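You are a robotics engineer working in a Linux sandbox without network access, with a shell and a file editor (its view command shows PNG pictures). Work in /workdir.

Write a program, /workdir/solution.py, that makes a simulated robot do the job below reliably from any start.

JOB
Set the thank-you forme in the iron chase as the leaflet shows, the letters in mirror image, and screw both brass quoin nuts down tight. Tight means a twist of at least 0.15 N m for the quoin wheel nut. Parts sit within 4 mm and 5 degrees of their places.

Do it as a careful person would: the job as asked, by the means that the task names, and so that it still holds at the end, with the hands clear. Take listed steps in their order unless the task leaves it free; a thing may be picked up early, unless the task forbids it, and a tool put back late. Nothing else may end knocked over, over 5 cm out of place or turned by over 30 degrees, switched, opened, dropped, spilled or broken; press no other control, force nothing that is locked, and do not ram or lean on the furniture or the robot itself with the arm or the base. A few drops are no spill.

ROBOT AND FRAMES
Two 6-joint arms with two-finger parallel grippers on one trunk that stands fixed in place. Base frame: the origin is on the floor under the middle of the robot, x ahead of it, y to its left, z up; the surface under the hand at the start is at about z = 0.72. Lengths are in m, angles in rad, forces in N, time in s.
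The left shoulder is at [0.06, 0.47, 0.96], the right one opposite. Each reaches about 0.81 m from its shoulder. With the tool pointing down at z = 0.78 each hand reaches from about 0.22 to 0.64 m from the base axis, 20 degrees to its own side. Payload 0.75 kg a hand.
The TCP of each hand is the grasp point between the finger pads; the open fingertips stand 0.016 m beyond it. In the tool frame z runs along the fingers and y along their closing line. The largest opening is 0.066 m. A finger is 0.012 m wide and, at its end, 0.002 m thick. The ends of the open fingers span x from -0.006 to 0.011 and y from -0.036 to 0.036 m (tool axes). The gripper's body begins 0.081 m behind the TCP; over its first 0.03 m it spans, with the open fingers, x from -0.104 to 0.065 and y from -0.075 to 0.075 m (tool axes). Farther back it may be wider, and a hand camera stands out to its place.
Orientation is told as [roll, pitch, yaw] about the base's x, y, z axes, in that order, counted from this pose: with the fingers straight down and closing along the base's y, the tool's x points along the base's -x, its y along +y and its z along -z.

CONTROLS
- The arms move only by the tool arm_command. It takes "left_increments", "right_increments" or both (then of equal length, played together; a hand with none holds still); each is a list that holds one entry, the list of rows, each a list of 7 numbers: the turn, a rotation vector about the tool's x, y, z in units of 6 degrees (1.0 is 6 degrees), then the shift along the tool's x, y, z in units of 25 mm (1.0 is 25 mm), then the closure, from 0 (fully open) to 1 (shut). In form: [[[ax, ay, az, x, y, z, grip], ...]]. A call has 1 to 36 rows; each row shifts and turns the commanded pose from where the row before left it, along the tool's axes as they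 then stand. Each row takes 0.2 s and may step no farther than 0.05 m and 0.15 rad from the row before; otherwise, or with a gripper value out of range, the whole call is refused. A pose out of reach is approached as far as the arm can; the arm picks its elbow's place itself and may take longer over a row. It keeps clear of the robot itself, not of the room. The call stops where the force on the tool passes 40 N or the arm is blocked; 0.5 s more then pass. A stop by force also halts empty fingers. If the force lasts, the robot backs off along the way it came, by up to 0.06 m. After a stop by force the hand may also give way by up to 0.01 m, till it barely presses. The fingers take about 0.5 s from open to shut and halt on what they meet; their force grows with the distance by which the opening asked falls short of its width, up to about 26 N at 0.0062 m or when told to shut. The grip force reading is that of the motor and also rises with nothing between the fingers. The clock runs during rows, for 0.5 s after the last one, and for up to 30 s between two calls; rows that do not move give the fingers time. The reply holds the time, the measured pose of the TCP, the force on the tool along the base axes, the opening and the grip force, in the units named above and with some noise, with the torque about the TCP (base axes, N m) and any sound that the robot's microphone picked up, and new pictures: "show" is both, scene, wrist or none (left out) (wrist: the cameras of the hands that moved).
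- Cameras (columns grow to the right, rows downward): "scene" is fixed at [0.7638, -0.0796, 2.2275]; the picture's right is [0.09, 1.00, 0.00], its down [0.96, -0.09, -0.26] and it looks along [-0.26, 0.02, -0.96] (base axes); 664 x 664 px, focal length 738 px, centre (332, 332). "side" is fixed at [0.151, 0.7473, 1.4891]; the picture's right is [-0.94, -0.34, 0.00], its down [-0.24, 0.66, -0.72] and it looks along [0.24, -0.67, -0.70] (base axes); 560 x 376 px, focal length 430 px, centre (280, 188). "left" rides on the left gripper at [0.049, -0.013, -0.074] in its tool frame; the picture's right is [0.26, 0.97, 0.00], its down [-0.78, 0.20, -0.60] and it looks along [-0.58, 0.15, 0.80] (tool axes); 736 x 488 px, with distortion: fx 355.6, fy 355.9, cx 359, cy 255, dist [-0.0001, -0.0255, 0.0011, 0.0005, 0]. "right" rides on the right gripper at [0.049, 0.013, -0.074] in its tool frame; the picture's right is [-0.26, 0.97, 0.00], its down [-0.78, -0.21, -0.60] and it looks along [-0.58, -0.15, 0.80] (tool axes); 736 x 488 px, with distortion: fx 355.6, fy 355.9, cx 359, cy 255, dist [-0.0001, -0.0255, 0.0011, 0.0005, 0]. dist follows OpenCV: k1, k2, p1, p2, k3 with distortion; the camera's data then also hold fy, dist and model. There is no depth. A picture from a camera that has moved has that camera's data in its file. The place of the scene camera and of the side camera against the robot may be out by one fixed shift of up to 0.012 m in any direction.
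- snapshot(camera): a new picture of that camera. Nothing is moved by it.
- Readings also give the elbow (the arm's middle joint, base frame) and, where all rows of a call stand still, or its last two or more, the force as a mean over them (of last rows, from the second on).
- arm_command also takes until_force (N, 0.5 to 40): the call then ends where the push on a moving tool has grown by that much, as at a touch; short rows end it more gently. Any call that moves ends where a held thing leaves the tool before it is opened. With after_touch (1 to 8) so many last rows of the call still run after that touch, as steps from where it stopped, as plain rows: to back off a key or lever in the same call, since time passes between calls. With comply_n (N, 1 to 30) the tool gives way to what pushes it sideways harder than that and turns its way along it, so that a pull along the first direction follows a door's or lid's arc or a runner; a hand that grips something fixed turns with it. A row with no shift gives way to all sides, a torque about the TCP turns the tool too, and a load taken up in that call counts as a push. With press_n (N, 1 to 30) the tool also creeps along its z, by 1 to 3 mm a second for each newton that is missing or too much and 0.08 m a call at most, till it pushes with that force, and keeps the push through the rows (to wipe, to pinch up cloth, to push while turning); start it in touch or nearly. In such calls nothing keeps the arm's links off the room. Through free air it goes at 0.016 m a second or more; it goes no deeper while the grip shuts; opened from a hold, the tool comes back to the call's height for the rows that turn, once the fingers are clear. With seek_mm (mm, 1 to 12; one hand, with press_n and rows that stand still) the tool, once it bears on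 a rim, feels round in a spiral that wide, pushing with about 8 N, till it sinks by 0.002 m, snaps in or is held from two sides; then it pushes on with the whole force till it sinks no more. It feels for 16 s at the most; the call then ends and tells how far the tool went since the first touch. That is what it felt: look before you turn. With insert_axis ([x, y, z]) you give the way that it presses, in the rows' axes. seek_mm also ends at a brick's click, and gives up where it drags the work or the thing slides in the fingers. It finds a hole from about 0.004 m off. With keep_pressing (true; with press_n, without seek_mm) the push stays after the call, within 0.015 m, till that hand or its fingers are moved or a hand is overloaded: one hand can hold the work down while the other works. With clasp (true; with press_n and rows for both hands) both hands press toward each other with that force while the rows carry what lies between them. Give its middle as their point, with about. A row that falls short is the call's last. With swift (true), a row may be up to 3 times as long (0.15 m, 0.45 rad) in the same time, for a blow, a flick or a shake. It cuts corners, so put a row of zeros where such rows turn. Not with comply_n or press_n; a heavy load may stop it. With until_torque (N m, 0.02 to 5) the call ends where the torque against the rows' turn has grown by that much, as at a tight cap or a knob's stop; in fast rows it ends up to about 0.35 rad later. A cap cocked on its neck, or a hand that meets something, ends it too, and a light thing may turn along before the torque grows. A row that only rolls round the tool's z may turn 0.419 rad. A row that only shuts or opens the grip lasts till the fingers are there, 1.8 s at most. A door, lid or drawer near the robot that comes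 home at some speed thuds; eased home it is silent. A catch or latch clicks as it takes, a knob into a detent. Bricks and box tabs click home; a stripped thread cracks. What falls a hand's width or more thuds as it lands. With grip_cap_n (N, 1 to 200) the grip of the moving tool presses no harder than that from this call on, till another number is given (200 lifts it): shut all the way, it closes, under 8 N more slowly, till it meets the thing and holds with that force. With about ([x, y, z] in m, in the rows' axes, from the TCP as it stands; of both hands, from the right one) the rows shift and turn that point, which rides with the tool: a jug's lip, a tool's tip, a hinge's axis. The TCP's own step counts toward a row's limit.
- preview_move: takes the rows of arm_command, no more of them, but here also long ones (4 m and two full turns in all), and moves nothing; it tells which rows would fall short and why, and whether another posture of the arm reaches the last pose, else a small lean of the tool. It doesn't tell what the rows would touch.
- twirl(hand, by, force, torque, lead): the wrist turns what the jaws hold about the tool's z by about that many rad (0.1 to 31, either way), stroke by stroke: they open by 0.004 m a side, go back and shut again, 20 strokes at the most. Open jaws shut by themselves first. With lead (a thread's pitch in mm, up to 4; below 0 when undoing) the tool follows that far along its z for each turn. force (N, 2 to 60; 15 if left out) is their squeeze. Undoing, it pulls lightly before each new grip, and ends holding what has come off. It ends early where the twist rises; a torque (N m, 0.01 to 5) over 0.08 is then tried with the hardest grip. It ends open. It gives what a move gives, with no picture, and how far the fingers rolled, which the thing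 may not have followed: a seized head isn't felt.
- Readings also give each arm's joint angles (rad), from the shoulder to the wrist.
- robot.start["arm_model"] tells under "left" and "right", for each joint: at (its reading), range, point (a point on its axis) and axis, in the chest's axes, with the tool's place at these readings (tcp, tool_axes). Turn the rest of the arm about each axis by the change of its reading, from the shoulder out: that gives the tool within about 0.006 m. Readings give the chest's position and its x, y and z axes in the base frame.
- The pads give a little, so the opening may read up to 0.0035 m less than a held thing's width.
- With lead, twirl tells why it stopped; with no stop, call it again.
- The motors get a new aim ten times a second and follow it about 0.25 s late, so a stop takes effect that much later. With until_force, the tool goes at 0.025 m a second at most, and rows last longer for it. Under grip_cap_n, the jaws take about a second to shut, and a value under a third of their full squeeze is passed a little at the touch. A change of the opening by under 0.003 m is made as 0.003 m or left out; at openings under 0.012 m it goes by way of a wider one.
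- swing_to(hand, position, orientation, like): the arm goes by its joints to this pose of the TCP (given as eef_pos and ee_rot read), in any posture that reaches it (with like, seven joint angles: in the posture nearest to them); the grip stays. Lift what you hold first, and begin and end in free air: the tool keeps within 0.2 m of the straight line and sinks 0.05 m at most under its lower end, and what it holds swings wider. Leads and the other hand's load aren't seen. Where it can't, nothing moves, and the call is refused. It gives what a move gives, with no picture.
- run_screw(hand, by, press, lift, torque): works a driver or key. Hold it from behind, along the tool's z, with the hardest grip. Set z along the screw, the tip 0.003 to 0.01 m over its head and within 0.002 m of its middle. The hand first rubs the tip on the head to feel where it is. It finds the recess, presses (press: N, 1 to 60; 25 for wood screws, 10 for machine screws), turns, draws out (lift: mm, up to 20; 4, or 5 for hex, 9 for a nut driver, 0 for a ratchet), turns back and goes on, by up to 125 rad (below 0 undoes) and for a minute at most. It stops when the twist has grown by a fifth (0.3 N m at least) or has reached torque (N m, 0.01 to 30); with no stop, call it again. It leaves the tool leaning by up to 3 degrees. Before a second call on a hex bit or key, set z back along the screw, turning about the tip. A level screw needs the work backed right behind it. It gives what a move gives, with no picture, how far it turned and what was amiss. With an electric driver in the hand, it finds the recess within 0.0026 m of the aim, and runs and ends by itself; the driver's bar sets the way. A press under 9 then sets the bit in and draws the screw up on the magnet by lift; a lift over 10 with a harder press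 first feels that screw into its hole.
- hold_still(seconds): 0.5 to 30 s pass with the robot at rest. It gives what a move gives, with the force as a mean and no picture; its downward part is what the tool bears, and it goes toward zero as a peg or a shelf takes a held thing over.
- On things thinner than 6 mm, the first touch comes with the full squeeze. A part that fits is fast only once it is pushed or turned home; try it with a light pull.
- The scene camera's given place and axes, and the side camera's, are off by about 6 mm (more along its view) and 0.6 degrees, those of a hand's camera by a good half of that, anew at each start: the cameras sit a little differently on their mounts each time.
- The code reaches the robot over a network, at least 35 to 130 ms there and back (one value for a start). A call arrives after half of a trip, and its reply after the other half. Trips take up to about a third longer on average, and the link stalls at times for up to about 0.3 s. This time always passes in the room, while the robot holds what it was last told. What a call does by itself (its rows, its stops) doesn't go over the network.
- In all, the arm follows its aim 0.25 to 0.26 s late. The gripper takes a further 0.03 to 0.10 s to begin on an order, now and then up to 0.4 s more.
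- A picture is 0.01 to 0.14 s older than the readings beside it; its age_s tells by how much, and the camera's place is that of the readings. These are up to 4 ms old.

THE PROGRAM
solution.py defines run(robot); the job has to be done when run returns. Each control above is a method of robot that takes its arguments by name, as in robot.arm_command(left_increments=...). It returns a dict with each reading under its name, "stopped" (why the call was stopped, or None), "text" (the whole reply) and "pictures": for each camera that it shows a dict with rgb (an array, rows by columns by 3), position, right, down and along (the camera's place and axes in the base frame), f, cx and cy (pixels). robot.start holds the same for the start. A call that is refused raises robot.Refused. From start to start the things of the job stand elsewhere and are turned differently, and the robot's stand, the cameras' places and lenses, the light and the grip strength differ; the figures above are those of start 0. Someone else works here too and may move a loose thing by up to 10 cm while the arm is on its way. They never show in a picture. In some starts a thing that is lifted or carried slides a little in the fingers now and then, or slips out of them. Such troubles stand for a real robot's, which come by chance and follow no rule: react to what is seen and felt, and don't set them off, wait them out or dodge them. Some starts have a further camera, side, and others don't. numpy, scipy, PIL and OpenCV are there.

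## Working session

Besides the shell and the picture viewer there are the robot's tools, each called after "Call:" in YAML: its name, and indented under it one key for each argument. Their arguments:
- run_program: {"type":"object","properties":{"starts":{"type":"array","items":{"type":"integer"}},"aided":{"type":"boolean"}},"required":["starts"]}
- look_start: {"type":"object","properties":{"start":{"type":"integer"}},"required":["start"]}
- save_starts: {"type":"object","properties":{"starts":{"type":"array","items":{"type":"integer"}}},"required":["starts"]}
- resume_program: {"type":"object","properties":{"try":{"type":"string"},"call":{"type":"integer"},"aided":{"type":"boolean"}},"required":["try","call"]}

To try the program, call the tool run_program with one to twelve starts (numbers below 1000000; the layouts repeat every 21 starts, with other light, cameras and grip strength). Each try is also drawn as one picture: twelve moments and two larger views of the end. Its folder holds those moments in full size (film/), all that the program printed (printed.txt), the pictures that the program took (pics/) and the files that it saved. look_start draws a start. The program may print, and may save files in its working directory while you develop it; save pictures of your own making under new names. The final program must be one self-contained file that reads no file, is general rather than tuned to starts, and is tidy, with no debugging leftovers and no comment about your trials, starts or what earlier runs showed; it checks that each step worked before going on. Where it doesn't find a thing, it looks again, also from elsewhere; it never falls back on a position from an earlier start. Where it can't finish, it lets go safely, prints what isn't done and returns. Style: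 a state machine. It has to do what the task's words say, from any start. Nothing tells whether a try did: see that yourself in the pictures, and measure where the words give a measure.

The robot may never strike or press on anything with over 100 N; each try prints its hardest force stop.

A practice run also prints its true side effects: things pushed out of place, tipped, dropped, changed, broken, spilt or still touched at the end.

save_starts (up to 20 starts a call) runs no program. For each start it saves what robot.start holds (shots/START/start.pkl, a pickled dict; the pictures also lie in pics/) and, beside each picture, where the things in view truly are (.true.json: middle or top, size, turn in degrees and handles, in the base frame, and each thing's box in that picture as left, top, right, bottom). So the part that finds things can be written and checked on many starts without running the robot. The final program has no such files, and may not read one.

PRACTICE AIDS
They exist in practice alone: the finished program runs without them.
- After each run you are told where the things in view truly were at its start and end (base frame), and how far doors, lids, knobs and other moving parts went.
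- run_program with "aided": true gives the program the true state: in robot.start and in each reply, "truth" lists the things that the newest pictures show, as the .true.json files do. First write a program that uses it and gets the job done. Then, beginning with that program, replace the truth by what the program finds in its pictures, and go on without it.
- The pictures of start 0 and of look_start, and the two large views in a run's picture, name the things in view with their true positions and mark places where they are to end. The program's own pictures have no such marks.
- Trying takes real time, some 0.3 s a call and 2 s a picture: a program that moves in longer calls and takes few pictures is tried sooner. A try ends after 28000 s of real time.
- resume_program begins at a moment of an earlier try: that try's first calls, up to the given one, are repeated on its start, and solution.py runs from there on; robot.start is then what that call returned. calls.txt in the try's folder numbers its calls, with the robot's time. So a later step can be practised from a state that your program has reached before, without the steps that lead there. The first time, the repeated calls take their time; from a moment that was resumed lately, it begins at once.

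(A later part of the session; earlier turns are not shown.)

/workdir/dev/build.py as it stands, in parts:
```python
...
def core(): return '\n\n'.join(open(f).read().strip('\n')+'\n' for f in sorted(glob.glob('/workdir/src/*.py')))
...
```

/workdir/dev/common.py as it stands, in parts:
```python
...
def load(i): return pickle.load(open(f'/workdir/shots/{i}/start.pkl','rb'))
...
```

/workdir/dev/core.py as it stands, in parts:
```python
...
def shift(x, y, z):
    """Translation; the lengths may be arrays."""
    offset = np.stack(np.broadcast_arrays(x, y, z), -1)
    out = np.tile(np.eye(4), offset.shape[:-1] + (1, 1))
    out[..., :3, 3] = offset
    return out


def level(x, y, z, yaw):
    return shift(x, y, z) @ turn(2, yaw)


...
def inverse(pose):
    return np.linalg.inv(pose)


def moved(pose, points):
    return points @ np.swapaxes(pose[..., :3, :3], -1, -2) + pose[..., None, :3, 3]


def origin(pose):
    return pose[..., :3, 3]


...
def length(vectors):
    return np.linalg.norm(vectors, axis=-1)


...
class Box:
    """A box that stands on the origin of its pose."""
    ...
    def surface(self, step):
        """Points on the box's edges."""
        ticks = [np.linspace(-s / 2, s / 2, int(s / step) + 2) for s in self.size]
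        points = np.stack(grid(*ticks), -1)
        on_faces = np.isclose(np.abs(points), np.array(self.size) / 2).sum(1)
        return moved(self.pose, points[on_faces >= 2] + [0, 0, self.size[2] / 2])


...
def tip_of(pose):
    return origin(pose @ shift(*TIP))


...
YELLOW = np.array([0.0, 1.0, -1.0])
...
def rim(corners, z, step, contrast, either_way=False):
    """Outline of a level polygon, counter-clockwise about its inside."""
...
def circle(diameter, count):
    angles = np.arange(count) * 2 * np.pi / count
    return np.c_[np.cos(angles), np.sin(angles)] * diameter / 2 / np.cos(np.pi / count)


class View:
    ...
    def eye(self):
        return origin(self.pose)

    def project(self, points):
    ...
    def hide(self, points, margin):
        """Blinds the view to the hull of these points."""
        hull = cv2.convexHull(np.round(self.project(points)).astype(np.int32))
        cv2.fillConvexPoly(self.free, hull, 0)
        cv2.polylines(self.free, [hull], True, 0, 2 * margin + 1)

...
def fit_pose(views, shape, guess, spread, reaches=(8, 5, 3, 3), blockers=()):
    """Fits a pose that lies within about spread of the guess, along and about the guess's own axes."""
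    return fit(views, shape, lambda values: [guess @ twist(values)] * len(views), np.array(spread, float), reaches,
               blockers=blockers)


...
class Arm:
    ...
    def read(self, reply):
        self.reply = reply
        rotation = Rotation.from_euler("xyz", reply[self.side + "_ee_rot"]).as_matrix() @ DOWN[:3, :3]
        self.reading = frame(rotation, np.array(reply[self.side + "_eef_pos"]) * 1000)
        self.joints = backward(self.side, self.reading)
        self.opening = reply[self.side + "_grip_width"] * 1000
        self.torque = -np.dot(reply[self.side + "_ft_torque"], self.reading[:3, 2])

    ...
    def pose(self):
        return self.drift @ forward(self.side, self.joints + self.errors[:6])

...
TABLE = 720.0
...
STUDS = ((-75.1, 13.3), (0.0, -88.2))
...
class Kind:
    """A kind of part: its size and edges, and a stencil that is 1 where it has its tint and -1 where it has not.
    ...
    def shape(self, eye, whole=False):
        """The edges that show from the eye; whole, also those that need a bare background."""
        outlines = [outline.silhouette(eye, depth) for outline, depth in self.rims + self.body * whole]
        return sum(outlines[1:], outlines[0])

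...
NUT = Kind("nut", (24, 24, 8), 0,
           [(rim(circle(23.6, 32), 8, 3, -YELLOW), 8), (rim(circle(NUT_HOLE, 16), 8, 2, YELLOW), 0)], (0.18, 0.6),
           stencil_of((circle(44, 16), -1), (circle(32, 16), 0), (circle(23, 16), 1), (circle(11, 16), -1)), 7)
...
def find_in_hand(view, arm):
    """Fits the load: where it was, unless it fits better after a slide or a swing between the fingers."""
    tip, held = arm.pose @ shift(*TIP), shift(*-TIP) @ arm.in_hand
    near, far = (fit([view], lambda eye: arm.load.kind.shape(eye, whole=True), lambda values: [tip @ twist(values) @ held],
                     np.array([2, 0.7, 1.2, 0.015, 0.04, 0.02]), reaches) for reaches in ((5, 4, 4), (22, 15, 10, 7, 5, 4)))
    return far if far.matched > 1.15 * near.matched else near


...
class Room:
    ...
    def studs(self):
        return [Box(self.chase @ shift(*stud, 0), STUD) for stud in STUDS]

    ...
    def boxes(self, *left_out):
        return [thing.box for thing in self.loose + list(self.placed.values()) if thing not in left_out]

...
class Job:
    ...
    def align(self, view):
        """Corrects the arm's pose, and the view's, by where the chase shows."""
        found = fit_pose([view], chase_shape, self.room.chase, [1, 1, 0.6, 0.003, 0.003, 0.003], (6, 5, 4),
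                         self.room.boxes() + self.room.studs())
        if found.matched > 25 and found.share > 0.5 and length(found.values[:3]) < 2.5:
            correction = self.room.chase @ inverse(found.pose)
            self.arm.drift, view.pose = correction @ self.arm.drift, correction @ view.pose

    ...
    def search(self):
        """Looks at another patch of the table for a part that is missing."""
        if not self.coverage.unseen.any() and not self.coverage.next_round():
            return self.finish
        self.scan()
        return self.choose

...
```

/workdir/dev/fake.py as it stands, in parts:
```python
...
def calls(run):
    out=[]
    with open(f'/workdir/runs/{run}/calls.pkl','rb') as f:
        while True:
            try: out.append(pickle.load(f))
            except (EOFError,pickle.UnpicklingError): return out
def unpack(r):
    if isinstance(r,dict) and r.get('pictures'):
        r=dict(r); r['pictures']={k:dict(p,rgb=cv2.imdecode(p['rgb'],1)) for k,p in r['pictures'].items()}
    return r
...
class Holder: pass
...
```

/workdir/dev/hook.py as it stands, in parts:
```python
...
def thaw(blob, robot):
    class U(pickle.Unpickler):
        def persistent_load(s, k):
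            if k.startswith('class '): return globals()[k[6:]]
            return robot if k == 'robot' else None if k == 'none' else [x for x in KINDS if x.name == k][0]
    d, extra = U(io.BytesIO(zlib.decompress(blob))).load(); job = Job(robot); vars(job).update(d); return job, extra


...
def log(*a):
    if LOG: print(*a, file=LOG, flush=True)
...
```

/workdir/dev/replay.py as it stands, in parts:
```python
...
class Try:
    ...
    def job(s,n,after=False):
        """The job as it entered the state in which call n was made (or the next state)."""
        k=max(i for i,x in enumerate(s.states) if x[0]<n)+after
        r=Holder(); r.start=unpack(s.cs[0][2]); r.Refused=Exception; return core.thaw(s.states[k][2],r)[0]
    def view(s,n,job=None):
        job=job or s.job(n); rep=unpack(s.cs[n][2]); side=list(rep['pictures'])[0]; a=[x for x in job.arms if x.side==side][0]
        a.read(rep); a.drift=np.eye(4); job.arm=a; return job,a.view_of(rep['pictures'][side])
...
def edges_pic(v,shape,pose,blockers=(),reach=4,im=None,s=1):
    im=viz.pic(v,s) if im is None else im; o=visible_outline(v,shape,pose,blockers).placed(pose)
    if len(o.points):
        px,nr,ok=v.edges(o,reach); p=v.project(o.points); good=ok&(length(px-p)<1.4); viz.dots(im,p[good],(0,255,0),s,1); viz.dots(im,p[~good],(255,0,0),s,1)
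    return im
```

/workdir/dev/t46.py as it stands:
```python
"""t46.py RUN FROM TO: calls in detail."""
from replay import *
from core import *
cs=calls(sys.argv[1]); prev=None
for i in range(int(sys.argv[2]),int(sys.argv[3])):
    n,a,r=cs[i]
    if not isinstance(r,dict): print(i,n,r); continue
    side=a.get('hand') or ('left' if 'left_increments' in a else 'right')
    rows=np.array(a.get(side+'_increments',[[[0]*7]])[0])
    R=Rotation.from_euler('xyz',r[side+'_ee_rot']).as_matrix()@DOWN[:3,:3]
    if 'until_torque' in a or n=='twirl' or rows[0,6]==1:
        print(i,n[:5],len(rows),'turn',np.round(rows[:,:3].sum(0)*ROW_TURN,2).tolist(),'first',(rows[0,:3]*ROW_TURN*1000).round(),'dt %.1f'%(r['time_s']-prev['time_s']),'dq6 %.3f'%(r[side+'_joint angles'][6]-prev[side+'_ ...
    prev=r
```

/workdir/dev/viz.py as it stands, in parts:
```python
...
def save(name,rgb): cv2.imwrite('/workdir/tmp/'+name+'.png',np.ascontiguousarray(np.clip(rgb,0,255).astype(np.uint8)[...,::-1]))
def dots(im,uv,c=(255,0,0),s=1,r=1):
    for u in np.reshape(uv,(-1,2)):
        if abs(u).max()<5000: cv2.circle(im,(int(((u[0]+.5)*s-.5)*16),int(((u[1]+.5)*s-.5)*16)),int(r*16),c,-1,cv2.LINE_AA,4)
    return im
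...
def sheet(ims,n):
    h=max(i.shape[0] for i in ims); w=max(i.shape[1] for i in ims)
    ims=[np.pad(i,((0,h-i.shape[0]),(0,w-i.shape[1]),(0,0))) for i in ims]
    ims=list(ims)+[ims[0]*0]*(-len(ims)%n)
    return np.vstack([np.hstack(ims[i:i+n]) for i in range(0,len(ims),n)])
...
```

```bash
cd /workdir/dev; python t46.py 017_start12 292 345 | cut -c1-170; echo; python t46.py 017_start12 862 876 | cut -c1-170
```

```text
864 arm_c 3 turn [-0.0, -0.0, 0.0] first [ 0. -0.  0.] dt 1.4 dq6 0.002 dp [-0.3 -1.6 -0.2] Ft [14.6  3.1 -3.8] tq 0.09 op 22.5 33.1 
865 arm_c 4 turn [0.01, 0.0, 0.39] first [  4. -19.  -3.] dt 1.7 dq6 -0.383 dp [-2.3  0.2 -0.1] Ft [-7.3  0.9  0.9] tq 0.07 op 22.5 33.7 
872 arm_c 3 turn [-0.0, 0.0, 0.0] first [-0.  0. -0.] dt 1.4 dq6 0.004 dp [-0.6 -0.6 -0.2] Ft [ 3.1 -0.5 -5.3] tq 0.12 op 22.5 32.9 
873 arm_c 4 turn [0.0, 0.0, 0.4] first [  3. -18.   0.] dt 1.4 dq6 -0.386 dp [-2.2 -0.4 -0.1] Ft [-17.3   2.4  -1.1] tq 0.03 op 22.5 33.2 Traceback (most recent call last):
  File "/workdir/dev/t46.py", line 12, in <module>
    print(i,n[:5],len(rows),'turn',np.round(rows[:,:3].sum(0)*ROW_TURN,2).tolist(),'first',(rows[0,:3]*ROW_TURN*1000).round(),'dt %.1f'%(r['time_s']-prev['time_s']),'dq6 %.3f'%(r[side+'_joint angles'][6]-prev[side+'_joint angles'][6]),'dp',(np.array(r[side+'_eef_pos'])-prev[side+'_eef_pos'])*1000,'Ft',R.T@r[side+'_contact_force'],'tq %.2f'%-(R.T@r[side+'_ft_torque'])[2],'op %.1f'%(r[side+'_grip_width']*1000),r[side+'_gripper_force'],(r['stopped'] or '')[:16])
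                                                                                                                                                     ~~~~^^^^^^^^^^
TypeError: 'NoneType' object is not subscriptable
```

```bash
cd /workdir/dev; sed -i 's/prev=None/prev=cs[int(sys.argv[2])-1][2]/' t46.py; python t46.py 017_start12 292 362 | cut -c1-170 | sed -e 's/arm_c //' -e 's/turn .* dt/dt/' -e 's/  */ /g'
```

```text
292 5 dt 1.5 dq6 -0.389 dp [-0.3 0.1 -0.1] Ft [-5. 14.3 4.2] tq 0.04 op 22.2 32.8 
293 5 dt 2.0 dq6 -0.389 dp [-0.5 0.6 -0.2] Ft [-0. 14.1 10.2] tq 0.10 op 22.2 33.1 
294 4 dt 1.4 dq6 -0.236 dp [ 0.8 0.6 -0.1] Ft [ 5. 17.7 7.8] tq 0.33 op 22.2 32.8 
302 3 dt 1.6 dq6 0.000 dp [-1.4 0.7 -1.3] Ft [-2.2 6.6 -6.6] tq 0.04 op 22.2 33.2 
303 4 dt 1.3 dq6 -0.372 dp [ 0.2 -0.9 0.2] Ft [-0.2 1.8 -4.1] tq 0.17 op 22.7 33.4 
304 5 dt 1.6 dq6 -0.377 dp [2.7 0.2 0.3] Ft [ 7.1 15.2 -1.1] tq 0.27 op 22.7 33.0 
305 5 dt 1.6 dq6 -0.384 dp [ 1. -1.9 0. ] Ft [10.8 9.5 -2.3] tq 0.30 op 22.5 32.7 
306 5 dt 1.6 dq6 -0.408 dp [-1.2 -1.8 0. ] Ft [10.3 3.7 -3.3] tq 0.07 op 22.5 33.0 
307 5 dt 1.5 dq6 -0.382 dp [-1.4 -1.2 0.4] Ft [ 7.5 -0.1 3.7] tq 0.22 op 22.7 33.1 
308 5 dt 1.6 dq6 -0.374 dp [-1.4 -1.1 0.1] Ft [-17.2 6.4 5.8] tq 0.29 op 22.7 33.4 
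309 5 dt 1.6 dq6 -0.387 dp [-2.1 0.3 0. ] Ft [-11. 9.9 6.5] tq 0.27 op 22.5 33.8 
310 5 dt 1.6 dq6 -0.409 dp [-3.4 -1.4 0.3] Ft [-7.3 14.4 5. ] tq 0.09 op 22.2 32.8 
318 3 dt 1.4 dq6 0.000 dp [-1.2 0.6 -0.8] Ft [-6. 17.4 -5.1] tq -0.03 op 22.5 32.8 
319 4 dt 1.4 dq6 -0.373 dp [ 1.1 0.2 -0.1] Ft [ 1.3 17.5 -5.2] tq 0.12 op 22.7 32.6 
320 5 dt 1.6 dq6 -0.377 dp [ 1.9 -0.7 0.2] Ft [ 6.5 15. -2.6] tq 0.23 op 22.7 33.2 
321 5 dt 1.5 dq6 -0.384 dp [ 0.6 -1.7 0.2] Ft [12. 12.1 -2.2] tq 0.30 op 22.5 33.7 
322 5 dt 1.7 dq6 -0.409 dp [-0.8 -1.7 0.1] Ft [ 6.1 1.6 -2.5] tq 0.11 op 22.5 33.5 
323 5 dt 1.8 dq6 -0.382 dp [-2.1 -0.2 0.4] Ft [3.7 0.4 3.5] tq 0.18 op 22.5 32.9 
324 5 dt 1.6 dq6 -0.372 dp [-0.9 -1.7 -0.1] Ft [-10. 3.6 7. ] tq 0.32 op 22.5 32.5 
325 5 dt 1.6 dq6 -0.385 dp [-2.1 -2.3 0.1] Ft [-13.1 12.4 4.9] tq 0.24 op 22.2 33.1 
326 5 dt 1.5 dq6 -0.395 dp [-5.5 -2.9 0.3] Ft [-4.5 3.6 9.2] tq 0.17 op 21.7 32.7 
334 3 dt 1.4 dq6 -0.006 dp [-3.2 1.2 -2.6] Ft [-0.8 4.4 -3.6] tq -0.01 op 22.5 33.2 
335 4 dt 1.4 dq6 -0.366 dp [1.6 0.4 0.3] Ft [ 0.7 9.2 -1.1] tq 0.18 op 22.7 32.7 
336 5 dt 1.6 dq6 -0.377 dp [ 1.7 -0.8 0.6] Ft [ 2.9 6.9 -4. ] tq 0.29 op 22.7 33.1 
337 5 dt 1.5 dq6 -0.388 dp [ 0.2 -1.8 0.2] Ft [11.8 10. -2.1] tq 0.29 op 22.5 32.6 
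338 5 dt 1.8 dq6 -0.410 dp [-1.4 -1.1 0.5] Ft [10.9 3.9 -1.7] tq 0.11 op 22.5 32.5 
339 5 dt 1.6 dq6 -0.375 dp [-0.8 -2. 0.2] Ft [-7.1 -0.6 3.3] tq 0.15 op 22.7 33.2 
340 5 dt 1.6 dq6 -0.375 dp [-1.4 -0.9 0.1] Ft [-12.6 4.9 7.5] tq 0.30 op 22.7 33.7 
341 5 dt 1.5 dq6 -0.391 dp [-2.4 -1.5 0. ] Ft [-13.9 12.9 7. ] tq 0.23 op 22.2 33.2 
342 5 dt 1.6 dq6 -0.396 dp [-5.1 -2.8 0.6] Ft [-2.8 0.4 11.3] tq 0.18 op 22.0 33.5 
350 3 dt 1.4 dq6 -0.003 dp [-1.5 1. -1.1] Ft [-5.6 17.5 -5. ] tq -0.02 op 22.5 32.6 
351 4 dt 1.3 dq6 -0.119 dp [ 0.4 0.1 -0.4] Ft [ 1.6 -12.3 -2.7] tq -0.03 op 22.5 33.6 stopped in row 4
358 3 dt 1.4 dq6 -0.007 dp [-1.1 0.6 -0.5] Ft [-5.1 14.8 -6.4] tq -0.07 op 22.2 32.4 
359 4 dt 1.2 dq6 -0.105 dp [-0.7 -1. -0.4] Ft [ 2.7 -11.4 -2.1] tq -0.08 op 22.5 32.9 stopped in row 4
```

```bash
cd /workdir/dev; cat > t47.py <<'E'
import re,sys,numpy as np
from fake import calls
for s in (12,13,19,9,2,10,11):
    run=f'017_start{s}'; strokes=[];cur=None
    for l in open(f'/workdir/runs/{run}/log.txt'):
        m=re.search(r'#(\d+) on stud \[(.*)\] sh',l)
        if m: cur=dict(n=int(m.group(1)),h=float(m.group(2).split()[2]),tq=[],miss=[]); strokes.append(cur)
        m=re.search(r'contact miss \[(.*?)\] F .* tq (\S+) op (\S+)',l)
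        if m and cur and float(m.group(3))<27: cur['tq'].append(float(m.group(2))); cur['miss'].append(np.linalg.norm([float(x) for x in m.group(1).split()]))
        if 'start_nut' in l: cur=None
        if 'EXP' in l: break
    seg=[x for x in strokes if len(x['tq'])>1]
    print('==',s,len(seg))
    for x in seg[:6]: print('  h%.1f'%x['h'],' '.join('%2d'%round(100*t) for t in x['tq']),'| miss',' '.join('%.0f'%t for t in x['miss']))
    late=[max(x['tq']) for x in seg[6:]]; print('  later max pct',np.percentile(late,[0,10,50,90]).round(2) if late else '')
E
python t47.py; grep -h -m1 -o "gripper_force': [0-9.]*" /dev/null; python - <<'E'
import sys; sys.path.insert(0,'/workdir/dev')
from fake import calls
import pickle
for s in (12,13,19,9,2,10,11,0,1,4,6,8):
    f=open(f'/workdir/runs/017_start{s}/calls.pkl','rb'); g=0
    for i in range(250):
        n,a,r=pickle.load(f)
        if isinstance(r,dict) and 'left_gripper_force' in r: g=max(g,r['left_gripper_force'],r['right_gripper_force'])
    print(s,g,end='; ')
E
```

```text
== 12 28
  h1.2  3  0  8  9  7  6  7  0 -3 -2 | miss 2 3 3 3 3 3 3 2 2 2
  h0.5  3  3 -4  2  7  7  2  0  2  2 | miss 2 2 3 3 3 3 2 2 2 2
  h-0.1  1  5  9 -2  8 10  9  4 10 33 | miss 3 3 4 4 4 4 3 3 3 3
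  h-0.8 17 27 30  7 22 29 27  9 | miss 2 1 1 1 0 1 1 4
  h-0.8 12 23 30 11 18 32 24 17 | miss 2 1 1 1 1 1 3 9
  h-1.2 18 29 29 11 15 30 23 18 | miss 3 2 2 1 1 1 3 8
  later max pct [0.06 0.16 0.32 0.35]
== 13 20
  h1.6  1  2  2  0  5  1  3  5  6  0 | miss 1 1 1 1 1 1 1 1 1 1
  h1.0 -1  6  1  6  5  3  5 22 31 22 | miss 0 0 0 1 1 1 1 2 3 1
  h1.5  8  3  8  5  0  6  4  2  7  5 | miss 1 1 1 2 2 3 3 3 3 3
  h1.1  0  7  6  4  1  3  0  9  3  6 | miss 1 1 1 1 2 2 3 3 3 3
  h-0.1  6  9  7  8  6  1 30 21 35 11 | miss 2 2 2 2 2 3 3 2 2 2
  h-0.3 37 11 | miss 4 8
  later max pct [0.37 0.38 0.4  0.44]
== 19 289
  h1.5  3  0 -1 -5 -3  2 -7 | miss 1 1 1 1 1 1 1
  h1.2 -4  0 -3 -4  4  7  6 | miss 2 2 2 2 2 2 2
  h0.6 13  8 18 24  0 12  8 | miss 1 1 1 1 2 1 1
  h0.7 10 13 21 23  3 10 11 | miss 1 1 1 1 0 1 2
  h0.9  5 12 21 23  9 10  7 | miss 1 1 1 2 2 2 1
  h0.7  9 11 20 22  7 10  7 | miss 2 2 2 1 2 2 2
  later max pct [0.18 0.23 0.26 0.3 ]
== 9 296
  h1.2  4 -3  4  4 -2  2 | miss 1 1 1 1 1 1
  h0.9  1  1 -4  0  1  1 | miss 2 2 2 2 2 2
  h0.4 -5 -3 -2 33 10 39 | miss 1 1 1 1 0 0
  h0.2 12 22 32 18 12 38 | miss 1 1 1 0 0 1
  h0.2  5 25 34 17  9 38 | miss 3 3 2 2 2 2
  h0.1  7 22 36 22 18 37 | miss 2 2 2 1 1 1
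  later max pct [0.28 0.33 0.36 0.41]
== 2 209
  h1.2  1  1  0  1  4 10  5  7 36 13 | miss 1 1 1 2 2 2 2 2 0 1
  h0.5 31 17 18 29 27 17 16 20 30 | miss 2 2 1 1 1 1 1 2 4
  h0.5 22 17 18 26 24 15 16 25 26 14 | miss 2 2 1 1 0 1 0 1 1 0
  h0.7 34 23  6 20 35 13  8 24 31 14 | miss 2 2 1 0 1 1 1 2 1 1
  h0.8 35 17 17 27 26 12 15 28 40 11 | miss 3 1 1 0 1 1 1 1 2 1
  h0.6 30 22  8 29 29 17 17 22 33 19 | miss 2 1 1 0 0 0 1 1 2 2
  later max pct [0.11 0.19 0.31 0.36]
== 10 111
  h1.1  1  5  4 12  1  4 -1  9  0 19 | miss 1 1 2 2 2 2 2 2 2 2
  h0.5 25 29 14 12 31 35  6 18 26  3 | miss 1 1 1 1 0 1 1 1 1 0
  h0.7 27 34 15 15 30 33  7 14 30 11 | miss 2 1 1 1 1 1 1 1 2 2
  h0.5 24 30  6 15 32 33 11 15 29  4 | miss 1 1 1 1 1 0 0 1 1 1
  h0.6 26 33 11 14 22 33 12 16 31  4 | miss 1 1 1 1 0 0 1 2 2 1
  h0.6 29 30  8 16 25 27  8 14 35 10 | miss 1 0 1 1 1 0 1 1 1 1
  later max pct [0.2  0.31 0.33 0.39]
== 11 97
  h1.6  4 -2  1  3  5  5  2  1 11  1 | miss 1 1 1 1 1 1 1 1 1 2
  h1.1  1  3  7 -2  7  1  4 22 31 29 | miss 1 1 1 1 1 1 2 2 2 2
  h0.0 20 16 34 39 18 15 26 37 19 25 | miss 1 2 1 1 1 1 1 1 1 2
  h0.6 16 14 33 39 24 20 32 37 16 35 | miss 1 0 0 1 1 1 1 1 1 1
  h0.6 17 20 33 40 16 12 34 34 20 34 | miss 2 2 1 1 1 1 2 1 2 1
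  h0.4 13 32 | miss 3 7
  later max pct [0.08 0.24 0.36 0.41]
12 33.7; 13 34.0; 19 25.7; 9 33.6; 2 25.6; 10 33.6; 11 33.6; 0 27.0; 1 31.9; 4 26.6; 6 33.6; 8 34.0; 
```

```bash
cd /workdir/dev; cat > t48.py <<'E'
import re,sys
for run in sys.argv[1:]:
    print('==',run); on=False
    for l in open(f'/workdir/runs/{run}/log.txt'):
        l=re.sub(r'\s+',' ',l.strip()).replace('[ ','[').replace(' ]',']')
        m=re.match(r'(#\d+) t\d+ cpu\d+ (\w+)',l)
        if m:
            if on and m.group(2)!='start_nut': print()
            on=m.group(2)=='start_nut'
            if on: print(m.group(1),end=' ')
            continue
        if not on or l.startswith(('settle','>>')): continue
        if 'in hand' in l: print('ih',re.search(r'sh \S+',l).group(0)[3:],re.search(r'\[.*?\]',l).group(0),end=' ')
        elif 'contact miss' in l: print(re.search(r'\[.*?\]',l).group(0),'Fz%.0f'%float(re.search(r'F \[\S+ \S+ (\S+)\]',l).group(1)),end=' ')
        elif l.startswith('!!'): print('!!',l.split(':',1)[1][9:34],end='')
        elif l.startswith('align'): print('al',l[6:],end=' ')
E
python t48.py 017_start{0,1,2,6,11,9,10,12,13,19}
```

```text
== 017_start0
#164 ih 1.00 [0.1 -0. -0.5 0.1 1.2 -0.1] al [-1.8 -0.8 0.2] [1.6 -3. 4.3] Fz4 [-1.1 -2.6 3.5] Fz8 [0.3 -1. 4.] Fz9 [1.4 -2.5 4.3] Fz6 [1. -0.7 0.8] Fz-6 !! does not take the thread
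#182 ih 1.00 [0.2 -0. -0.2 -0.2 1.1 0.1] al [-1.7 -0.8 0.5] [2.3 -2.5 4.6] Fz6 [-0.8 -2.2 3.8] Fz10 [1.4 -3. 4.6] Fz6 [-1.6 -2.8 4.3] Fz7 [-4.2 -2.9 6.3] Fz14 !! does not come down on its
#240 ih 0.88 [-0.4 0.1 0.8 0. 1. 0.] al [-1.7 -0.8 0.3] [2.8 -3.2 12.3] Fz11 [4.1 -5. 12.] Fz12 [2.2 -3.4 11.4] Fz13 [0.3 -7.5 11.5] Fz8 [1. 0.6 -0.3] Fz-6 !! does not take the thread
== 017_start1
#165 ih 1.00 [0.1 -0. -0.1 0. 0.5 -0.] al [-1.3 0.3 -0.] [2.4 -2.6 4.7] Fz6 [-1.3 -0.9 3.8] Fz11 [-3.1 -0.7 5.4] Fz13 [-4.1 -0.7 5.5] Fz12 [-4.2 -1.5 4.8] Fz12 !! does not come down on its
#208 ih 0.82 [-0.1 0. 0.2 -0.1 0.4 0.1] al [-1.3 0.3 -0.2] [4. -4.1 12.] Fz11 [6. -4.9 11.9] Fz11 [3.7 -1.8 11.3] Fz14 [3.3 -4.2 11.3] Fz10 [2. -4. 11.] Fz12 !! does not come down on its
#233 ih 0.87 [-0.1 0. -0.7 -0.1 1.2 0.] al [-1.4 0.2 -0.2] [3.8 -4.8 12.1] Fz8 [1.9 -3.8 11.8] Fz14 [1.5 -5.2 11.8] Fz6 [1.6 0.1 2.2] Fz-4 !! does not take the thread
#245 ih 0.86 [0.1 0. -0.4 -0.1 1.5 0.1] al [-1.2 0.2 -0.1] [2.6 -3.1 12.1] Fz12 [4.4 -3.6 12.] Fz10 [4. -4. 11.9] Fz11 [4.2 -4.9 11.9] Fz12 [4.6 -5.4 11.8] Fz11 [-0.5 -8. 11.7] Fz8 [0.2 0.3 1.8] Fz-5 !! does not take the thread
== 017_start2
#992 ih 0.75 [2.3 -0.4 1.2 0.1 1.2 -0.1] al [-0.3 0.7 0.1] [1.4 -2.6 5.5] Fz8 [-2.2 -0.9 4.7] Fz11 [1.2 -0.8 5.8] Fz7 [1.4 -1.3 5.5] Fz6 [0.1 -4.1 5.6] Fz6 [0.5 1. -1.5] Fz-6 !! does not take the thread
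#1011 ih 0.68 [1.1 0.1 1.9 0.1 4.4 -0.] al [-0. 0.5 0.] [1.5 -0.6 5.1] Fz8 [1.8 -1.6 5.] Fz7 [1.6 -1.5 4.8] Fz5 [0.6 -2.9 4.9] Fz4 [-0.2 0.1 -0.1] Fz-7 !! does not take the thread
#1026 ih 0.71 [-0.4 0.1 0.9 0.1 1.1 -0.1] al [-0.3 0.5 0.] [-1.8 -0.2 3.9] Fz11 [1.2 -0.1 4.2] Fz8 [-0.8 -0.8 4.1] Fz10 [-1.6 -0.5 3.8] Fz8 [-0.4 0.2 -6.7] Fz-15 [-0.1 0.1 0.1] Fz-2 
== 017_start6
#958 ih 0.79 [-0.1 0. 0. -0. 0.5 0.] al [-1.4 0.7 -0.5] [-1.6 0.3 3.9] Fz16 [-2.9 0.8 4.7] Fz15 !! in row 5 (left hand): the
#984 ih 0.71 [0.2 -0. -0.4 -0.1 0.4 0.] al [-1.7 0.3 -0.5] [2.7 -3.3 12.1] Fz14 [1.9 -2.2 11.5] Fz16 [0.6 -6.8 10.9] Fz10 [1.2 -0.4 1.8] Fz-5 !! does not take the thread
#996 ih 0.73 [-1.8 0.2 -0.3 0.1 0.8 -0.] al [-1.6 0.5 -0.4] [3.1 -2.5 11.2] Fz13 [2.9 -2.4 11.1] Fz12 [2.6 -2.9 11.2] Fz14 [1.7 -6.4 11.1] Fz9 [-1.5 1.6 -3.2] Fz-6 !! does not take the thread
#1015 ih 0.73 [-0.2 0.1 -0.2 0.1 0.6 -0.] al [-1.5 0.7 -0.3] [2.4 -3.9 11.] Fz11 [2.4 -3.1 10.9] Fz12 [3.1 -4. 11.] Fz9 [1.8 -3.5 10.5] Fz13 [0.1 -7. 10.9] Fz7 [0.9 1. 1.5] Fz-6 !! does not take the thread
#1036 ih 0.73 [-0.2 0.1 -0.1 -0. 0.2 0.] al [-1.7 0.8 -0.3] [2.1 -4.8 11.1] Fz10 [2.4 -3.2 10.7] Fz10 [0.3 -6.9 10.9] Fz9 [0.9 -0.2 1.4] Fz-6 !! does not take the thread
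#1080 ih 0.82 [-0.1 -0. 0.1 0.2 0.2 -0.1] al [-1.6 0.1 0.4] [4.8 4.5 12.4] Fz13 [3.6 3.6 11.9] Fz14 [3.4 3.6 11.5] Fz14 [8.7 1.2 11.3] Fz9 [-0.1 0.8 1.] Fz-6 !! does not take the thread
== 017_start11
#847 ih 1.00 [0.4 -0.1 -1.2 -0.2 1.2 0.1] al [-0.6 -0.3 -0.5] [-1. 0.4 3.2] Fz13 [-0.1 0.3 3.1] Fz8 [-0.3 0.1 -6.8] Fz-16 [-0.2 0. 0.1] Fz-2 
#1066 ih 1.00 [0.3 -0.1 -0.5 -0.1 0.4 0.1] al [0.3 0.3 0.2] [0.9 -2.4 5.] Fz10 [2. -2.2 5.3] Fz6 [2.1 -1. 5.] Fz6 [3. -1. 4.9] Fz7 [1.2 0.4 -0.] Fz-7 !! does not take the thread
#1084 ih 0.97 [-0.4 -0.1 0.6 0.6 1.1 -0.8] al [0.2 0.4 0.1] [-0.8 -0.8 4.] Fz11 [-0.6 0.2 3.5] Fz7 [-0.3 0.3 -6.8] Fz-15 [-0.3 0.2 0.2] Fz-10 
== 017_start9
#902 ih 0.82 [-0.1 0. 0.1 0. 0.6 -0.] al [-0.7 -0.1 0.2] [0.2 -0.6 3.] Fz11 [-0.8 -1.6 3.1] Fz5 [-0.3 0.1 -6.6] Fz-16 [-0.1 -0. 0.1] Fz6 
== 017_start10
#1006 ih 0.81 [-0. -0. -0. 0.3 -0.4 0.] al [-0.9 0.1 0.4] [-1.7 -1. 3.1] Fz11 [0. 0.8 3.7] Fz7 [-1.3 0.3 3.4] Fz7 [-0.7 -0.6 3.1] Fz-1 [-0.2 -0.2 -6.7] Fz-18 [-0.1 -0.2 0.2] Fz1 
== 017_start12
#168 ih 0.95 [0.1 -0. -0.2 0.1 0.1 0.] al [-0. -0.1 -0.] [-0.2 -0.2 2.9] Fz10 [-0.2 -0.3 2.6] Fz8 [-0.4 0.2 -6.8] Fz-16 [-0.1 -0. 0.1] Fz0 
#379 ih 1.00 [0.1 -0.1 -0. -0.1 0.7 0.1] al [0.5 0.4 0.3] [0.1 -1.2 3.2] Fz8 [0.2 -1.2 3.] Fz6 [-0.4 0.1 -6.9] Fz-16 [0.1 0.1 0.] Fz3 
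== 017_start13
#977 ih 0.92 [-0.3 0. 0.7 0. -0.4 0.] al [-0. 0.1 0.] [0.5 1.3 3.4] Fz11 [1.2 0.2 3.] Fz7 [-0.3 0.2 -6.6] Fz-18 [-0.2 0. 0.4] Fz-1 
#1132 ih 1.00 [-0.1 -0. 0.3 -0.1 0.1 0.1] al [0.1 0.4 -0.] [0.1 -0.4 4.] Fz11 [0.6 -0.1 3.2] Fz10 [-0.2 0.3 -6.8] Fz-12 [-0.4 0.2 0.3] Fz-10 
== 017_start19
#177 ih 1.00 [-0.4 0.1 0.7 0. 0.2 -0.] al [-0.1 0.1 0.5] [0.1 -0.8 2.] Fz10 [-0.5 -1.1 1.9] Fz4 [-0.1 0.1 -6.8] Fz-14 [-0.1 0.1 0.2] Fz-6 
```

```bash
cd /workdir/dev; export OMP_NUM_THREADS=1 OPENBLAS_NUM_THREADS=1; cat viz.py | head -40; cat > t49.py <<'E'
from replay import *
from core import *
ims=[]
for run,n in [('017_start0',165),('017_start1',166),('017_start6',959),('017_start12',169)]:
    T=Try(run); job,v=T.view(n); a=job.arm
    f=find_in_hand(v,a); s=1
    im=edges_pic(v,lambda e:NUT.shape(e,True),f.pose)
    v.hide(Box(f.pose,NUT.size).surface(50),6)
    g=fit_pose([v],chase_shape,job.room.chase,[1,1,.6,.003,.003,.003],(6,5,4),job.room.boxes()+job.room.studs())
    im=edges_pic(v,chase_shape,g.pose,job.room.boxes()+job.room.studs(),im=im)
    for P,c in ((job.room.chase,(0,0,255)),(g.pose,(255,255,0))):
        for z in (14,22.7): viz.dots(im,v.project(moved(P,np.c_[circle(8,12)+STUDS[0],np.full(12,z)])),c,1,1)
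    print(run,a.side,g.values*[1,1,1,1000,1000,1000],g.doubt*[1,1,1,1000,1000,1000],g.matched,'%.2f'%g.share)
    ims.append(im)
cv2.imwrite('/workdir/tmp/a.png',np.vstack([np.hstack(ims[:2]),np.hstack(ims[2:])])[:,:,::-1])
E
python t49.py
```

```text
import numpy as np, cv2
def save(name,rgb): cv2.imwrite('/workdir/tmp/'+name+'.png',np.ascontiguousarray(np.clip(rgb,0,255).astype(np.uint8)[...,::-1]))
def dots(im,uv,c=(255,0,0),s=1,r=1):
    for u in np.reshape(uv,(-1,2)):
        if abs(u).max()<5000: cv2.circle(im,(int(((u[0]+.5)*s-.5)*16),int(((u[1]+.5)*s-.5)*16)),int(r*16),c,-1,cv2.LINE_AA,4)
    return im
def pic(v,s=1,gain=1.3):
    im=np.clip(v.rgb*gain,0,255).astype(np.uint8)
    c,_=cv2.findContours(v.free,cv2.RETR_LIST,cv2.CHAIN_APPROX_SIMPLE); cv2.drawContours(im,c,-1,(0,0,255),1)
    return cv2.resize(im,None,fx=s,fy=s,interpolation=cv2.INTER_CUBIC) if s!=1 else im
def sheet(ims,n):
    h=max(i.shape[0] for i in ims); w=max(i.shape[1] for i in ims)
    ims=[np.pad(i,((0,h-i.shape[0]),(0,w-i.shape[1]),(0,0))) for i in ims]
    ims=list(ims)+[ims[0]*0]*(-len(ims)%n)
    return np.vstack([np.hstack(ims[i:i+n]) for i in range(0,len(ims),n)])
def plot(series,w=480,h=320,xr=None,yr=None,title='',line=False):
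    im=np.full((h,w,3),255,np.uint8); X=np.concatenate([np.ravel(s[0]) for s in series]); Y=np.concatenate([np.ravel(s[1]) for s in series])
    xr=xr or (X.min(),X.max()); yr=yr or (Y.min(),Y.max())
    f=lambda x,y:(int(30+(x-xr[0])/(xr[1]-xr[0]+1e-9)*(w-40)),int(h-20-(y-yr[0])/(yr[1]-yr[0]+1e-9)*(h-35)))
    for ax,r in enumerate((xr,yr)):
        st=10**np.floor(np.log10((r[1]-r[0])/2+1e-9)); st*=2 if (r[1]-r[0])/st>12 else 1
        for t in np.arange(np.ceil(r[0]/st),r[1]/st+1e-6)*st:
            a,b=(f(t,yr[0]),f(t,yr[1])) if ax==0 else (f(xr[0],t),f(xr[1],t)); cv2.line(im,a,b,(150,)*3 if abs(t)<1e-9 else (228,)*3)
            cv2.putText(im,f'{t:g}',(a[0]-8,h-5) if ax==0 else (0,a[1]+3),0,.35,(0,0,0))
    cols=[(220,0,0),(0,150,0),(0,0,230),(200,140,0),(160,0,180),(0,170,190),(0,0,0),(130,130,130)]
    for k,(x,y) in enumerate(series):
        P=[f(a,b) for a,b in zip(np.ravel(x),np.ravel(y))]
        for p in P: cv2.circle(im,p,2,cols[k%8],-1)
        if line and P: cv2.polylines(im,[np.array(P,np.int32)],False,cols[k%8])
    cv2.putText(im,title,(35,12),0,.45,(0,0,0)); return im
017_start0 left [ 1.4  1.  -0.8 -6.7  8.2  6.5] [0.1 0.2 0.1 1.9 1.  1. ] 131 0.96
017_start1 left [ 1.1 -0.1 -0.4  0.6  5.1  1.5] [0.1 0.2 0.1 2.1 1.1 1.1] 122 0.92
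017_start6 left [ 1.  -0.8 -0.1  2.2  7.2 -3.5] [0.1 0.2 0.1 2.2 1.  1.2] 129 0.99
017_start12 left [ 0.   0.1  0.   0.2 -0.   0.5] [0.1 0.6 0.5 2.9 2.8 2.4] 35 1.00
```

View /workdir/tmp/a.png

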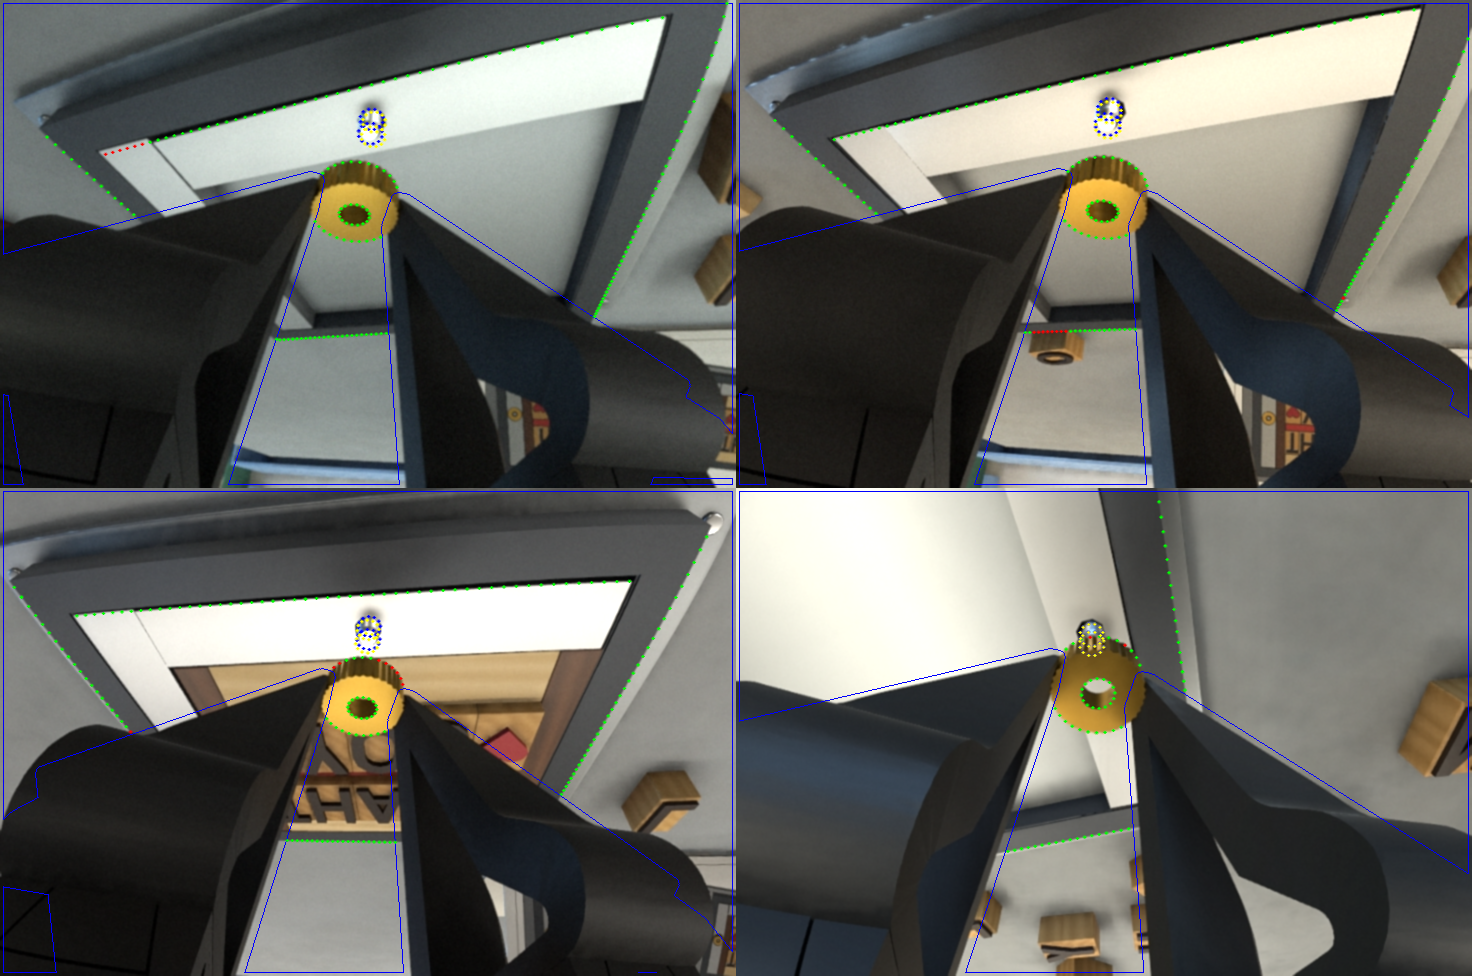

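```bash
cd /workdir/dev; export OMP_NUM_THREADS=1 OPENBLAS_NUM_THREADS=1; cat > t50.py <<'E'
"""Held parts over the chase: error against the truth for several ways to align."""
from replay import *
from core import *
import re
SP={'now':[1,1,.6,.003,.003,.003],'3dof':[1,1,0,0,0,.003],'z':[1,1,.6,0,0,.003],'tight':[.4,.4,.2,.0007,.0007,.001],'tight2':[.3,.3,.1,.0003,.0003,.001]}
rows=[]
for s in (2,4,6,9,10,11,13):
    T=Try(f'017_start{s}'); L=open(f'/workdir/runs/017_start{s}/log.txt').read()
    # frame offset: final truth of the packed forme against its slots
    last=[x for x in T.states if x[1]=='inspect' and x[0]<1000][-1]
    r=Holder(); r.start=unpack(T.cs[0][2]); r.Refused=Exception
    offs=[[float(x) for x in m.group(1).split()]+[float(m.group(2))] for m in re.finditer(r'align.*\n.*near .*true-fit \[(.*?)\] z(\S+)',L)]
    off=np.median(offs,0); print(s,'offset',off,'sd',np.std(offs,0),len(offs))
    for n,name,b in T.states:
        if name not in('set_down','seat_quoin'): continue
        job,v=T.view(n+1,core.thaw(b,r)[0]); a=job.arm; f=find_in_hand(v,a)
        tr=[t for t in T.cs[n+1][2]['truth'] if length(np.array(t['centre'][:2])*1000-origin(f.pose)[:2])<12 and t['centre'][2]>.745]
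        if not tr: continue
        c=np.array(tr[0]['centre'])*1000-off; mid=f.pose@shift(0,0,a.load.kind.size[2]/2)
        v.hide(Box(f.pose,a.load.kind.size).surface(50),6)
        ray=origin(mid)-v.eye; ray/=length(ray); h=np.r_[ray[:2],0]/length(ray[:2]); B=np.array([h,np.cross([0,0,1],h),[0,0,1]])
        e={'none':B@(c-origin(mid))}
        for k,sp in SP.items():
            g=fit_pose([v],chase_shape,job.room.chase,sp,(6,5,4),job.room.boxes()+job.room.studs())
            ok=g.matched>25 and g.share>.5 and length(g.values[:3])<2.5
            e[k]=B@(c-origin((job.room.chase@inverse(g.pose) if ok else np.eye(4))@mid))
        rows.append((s,a.load.kind.name,np.degrees(np.arccos(-ray[2])),e))
pickle.dump(rows,open('/workdir/tmp/t50.pkl','wb'))
for nm,sel in (('steep',lambda r:r[2]<38),('oblique',lambda r:r[2]>=38)):
    R=[r for r in rows if sel(r)]; print(nm,len(R))
    for k in ['none',*SP]:
        E=np.array([r[3][k] for r in R]); print('  %-7s'%k,'mean',E.mean(0).round(2).tolist(),'sd',E.std(0).round(2).tolist())
E
time python t50.py
```

```text
2 offset [3.6 0.6 0.2] sd [1.5 2.1 0.2] 57
4 offset [-0.1 -0.7  0.2] sd [1.1 0.6 0.2] 46
6 offset [1.7 1.2 0.2] sd [1.6 2.2 0.2] 50
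9 offset [ 1.1 -4.   0.2] sd [2.  3.1 0.2] 44
10 offset [ 0.9 -1.5  0.2] sd [0.7 0.8 0.2] 44
11 offset [1.5 1.8 0.2] sd [2.  2.  0.2] 48
13 offset [2.1 3.4 0.2] sd [1.3 0.8 0.2] 52
steep 51
  none    mean [-0.33, -0.02, 1.04] sd [0.72, 0.46, 1.67]
  now     mean [-0.32, 0.0, 1.0] sd [0.68, 0.5, 1.69]
  3dof    mean [-0.35, -0.01, 1.04] sd [0.72, 0.5, 1.67]
  z       mean [-0.31, 0.01, 1.0] sd [0.7, 0.52, 1.72]
  tight   mean [-0.32, -0.0, 1.01] sd [0.69, 0.49, 1.68]
  tight2  mean [-0.33, -0.01, 1.02] sd [0.71, 0.48, 1.68]
oblique 63
  none    mean [-0.76, -0.02, 0.45] sd [0.98, 0.6, 0.78]
  now     mean [-0.74, 0.09, 0.37] sd [0.93, 0.6, 0.77]
  3dof    mean [-0.88, 0.04, 0.45] sd [1.0, 0.63, 0.78]
  z       mean [-0.76, 0.09, 0.36] sd [0.97, 0.66, 0.79]
  tight   mean [-0.77, 0.07, 0.38] sd [0.97, 0.63, 0.78]
  tight2  mean [-0.78, 0.06, 0.41] sd [0.97, 0.62, 0.77]
real	0m16.190s
user	0m14.778s
sys	0m1.298s
```

```bash
cd /workdir/dev; export OMP_NUM_THREADS=1 OPENBLAS_NUM_THREADS=1; cat > t51.py <<'E'
"""Nuts on the table, seen from the shut fingers: height found for several diameters."""
from replay import *
from core import *
import re
V=[];ims=[]
for s in (0,1,2,6,9,10,11,12,13,19):
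    T=Try(f'017_start{s}'); L=open(f'/workdir/runs/017_start{s}/log.txt').read()
    for m in re.finditer(r'grasp nut\n(?:(?!#\d+ t\d).*\n)*? +#(\d+) in hand',L):
        n=int(m.group(1)); job,v=T.view(n); a=job.arm
        P=fit_pose([v],NUT.shape,level(*tip_of(a.pose)[:2],TABLE,0),[3,3,0,0,0,0],(22,15,10,7,5,4)).pose
        ray=origin(P)-v.eye; V.append((s,v,P,np.degrees(np.arccos(-ray[2]/length(ray)))))
        if len(ims)<8:
            x,y=v.project(origin(P)+[0,0,4]).astype(int); im=edges_pic(v,NUT.shape,P,s=3); ims.append(im[3*(y-55):3*(y+55),3*(x-60):3*(x+60)])
    del T
viz.save('a',viz.sheet(ims,4))
def kind(D,d,H=8):
    rims=[(rim(circle(D,32),H,3,-YELLOW),H)]+([(rim(circle(d,16),H,2,YELLOW),0)] if d else [])
    return Kind('n',(24,24,8),0,rims,None,NUT.stencil,7)
print('angle',[round(x[3]) for x in V])
for D,d in ((23.6,8.4),(23.6,0),(24,8.4),(24,0),(24,8)):
    k=kind(D,d); F=[fit_pose([v],k.shape,P,[3,3,3,0,0,0],(7,5,4,4)) for s,v,P,_ in V]; z=np.array([f.values[2] for f in F])
    print(D,d,'z',z,'mean %.2f sd %.2f share %.2f'%(z.mean(),z.std(),np.mean([f.share for f in F])))
pickle.dump([(s,P,a) for s,v,P,a in V],open('/workdir/tmp/t51.pkl','wb'))
E
time python t51.py
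```

```text
angle [45, 45, 45, 45, 45, 45, 40, 40, 39, 41, 30, 29, 50, 63, 27, 61, 28, 63, 38]
23.6 8.4 z [ 0.3  1.8  1.6  2.4  1.   1.9 -0.5 -0.3  1.2  2.3 -1.1  0.9  1.8  1.5  1.8  2.4 -0.  -0.3  0.7] mean 1.02 sd 1.03 share 0.96
23.6 0 z [ 0.3  1.9  1.5  2.3  0.9  1.8 -0.6 -0.4  1.   2.2 -1.1  1.   1.8  1.4  1.7  2.2 -0.  -0.4  0.7] mean 0.96 sd 1.03 share 1.00
24 8.4 z [-0.6  0.9  0.8  1.6  0.2  1.1 -1.5 -1.2  0.3  1.4 -2.2 -0.2  1.1  1.1  0.7  1.9 -1.2 -0.6 -0.2] mean 0.19 sd 1.13 share 0.96
24 0 z [-0.6  1.   0.6  1.4  0.   0.9 -1.7 -1.4 -0.   1.3 -2.3 -0.1  1.1  0.9  0.5  1.8 -1.3 -0.9 -0.3] mean 0.05 sd 1.13 share 1.00
24 8 z [-0.6  1.1  0.9  1.7  0.3  1.2 -1.4 -1.1  0.3  1.6 -2.1  0.1  1.1  1.3  0.7  2.  -1.  -0.5 -0.1] mean 0.29 sd 1.12 share 0.95
real	0m7.251s
user	0m6.278s
sys	0m0.938s
```

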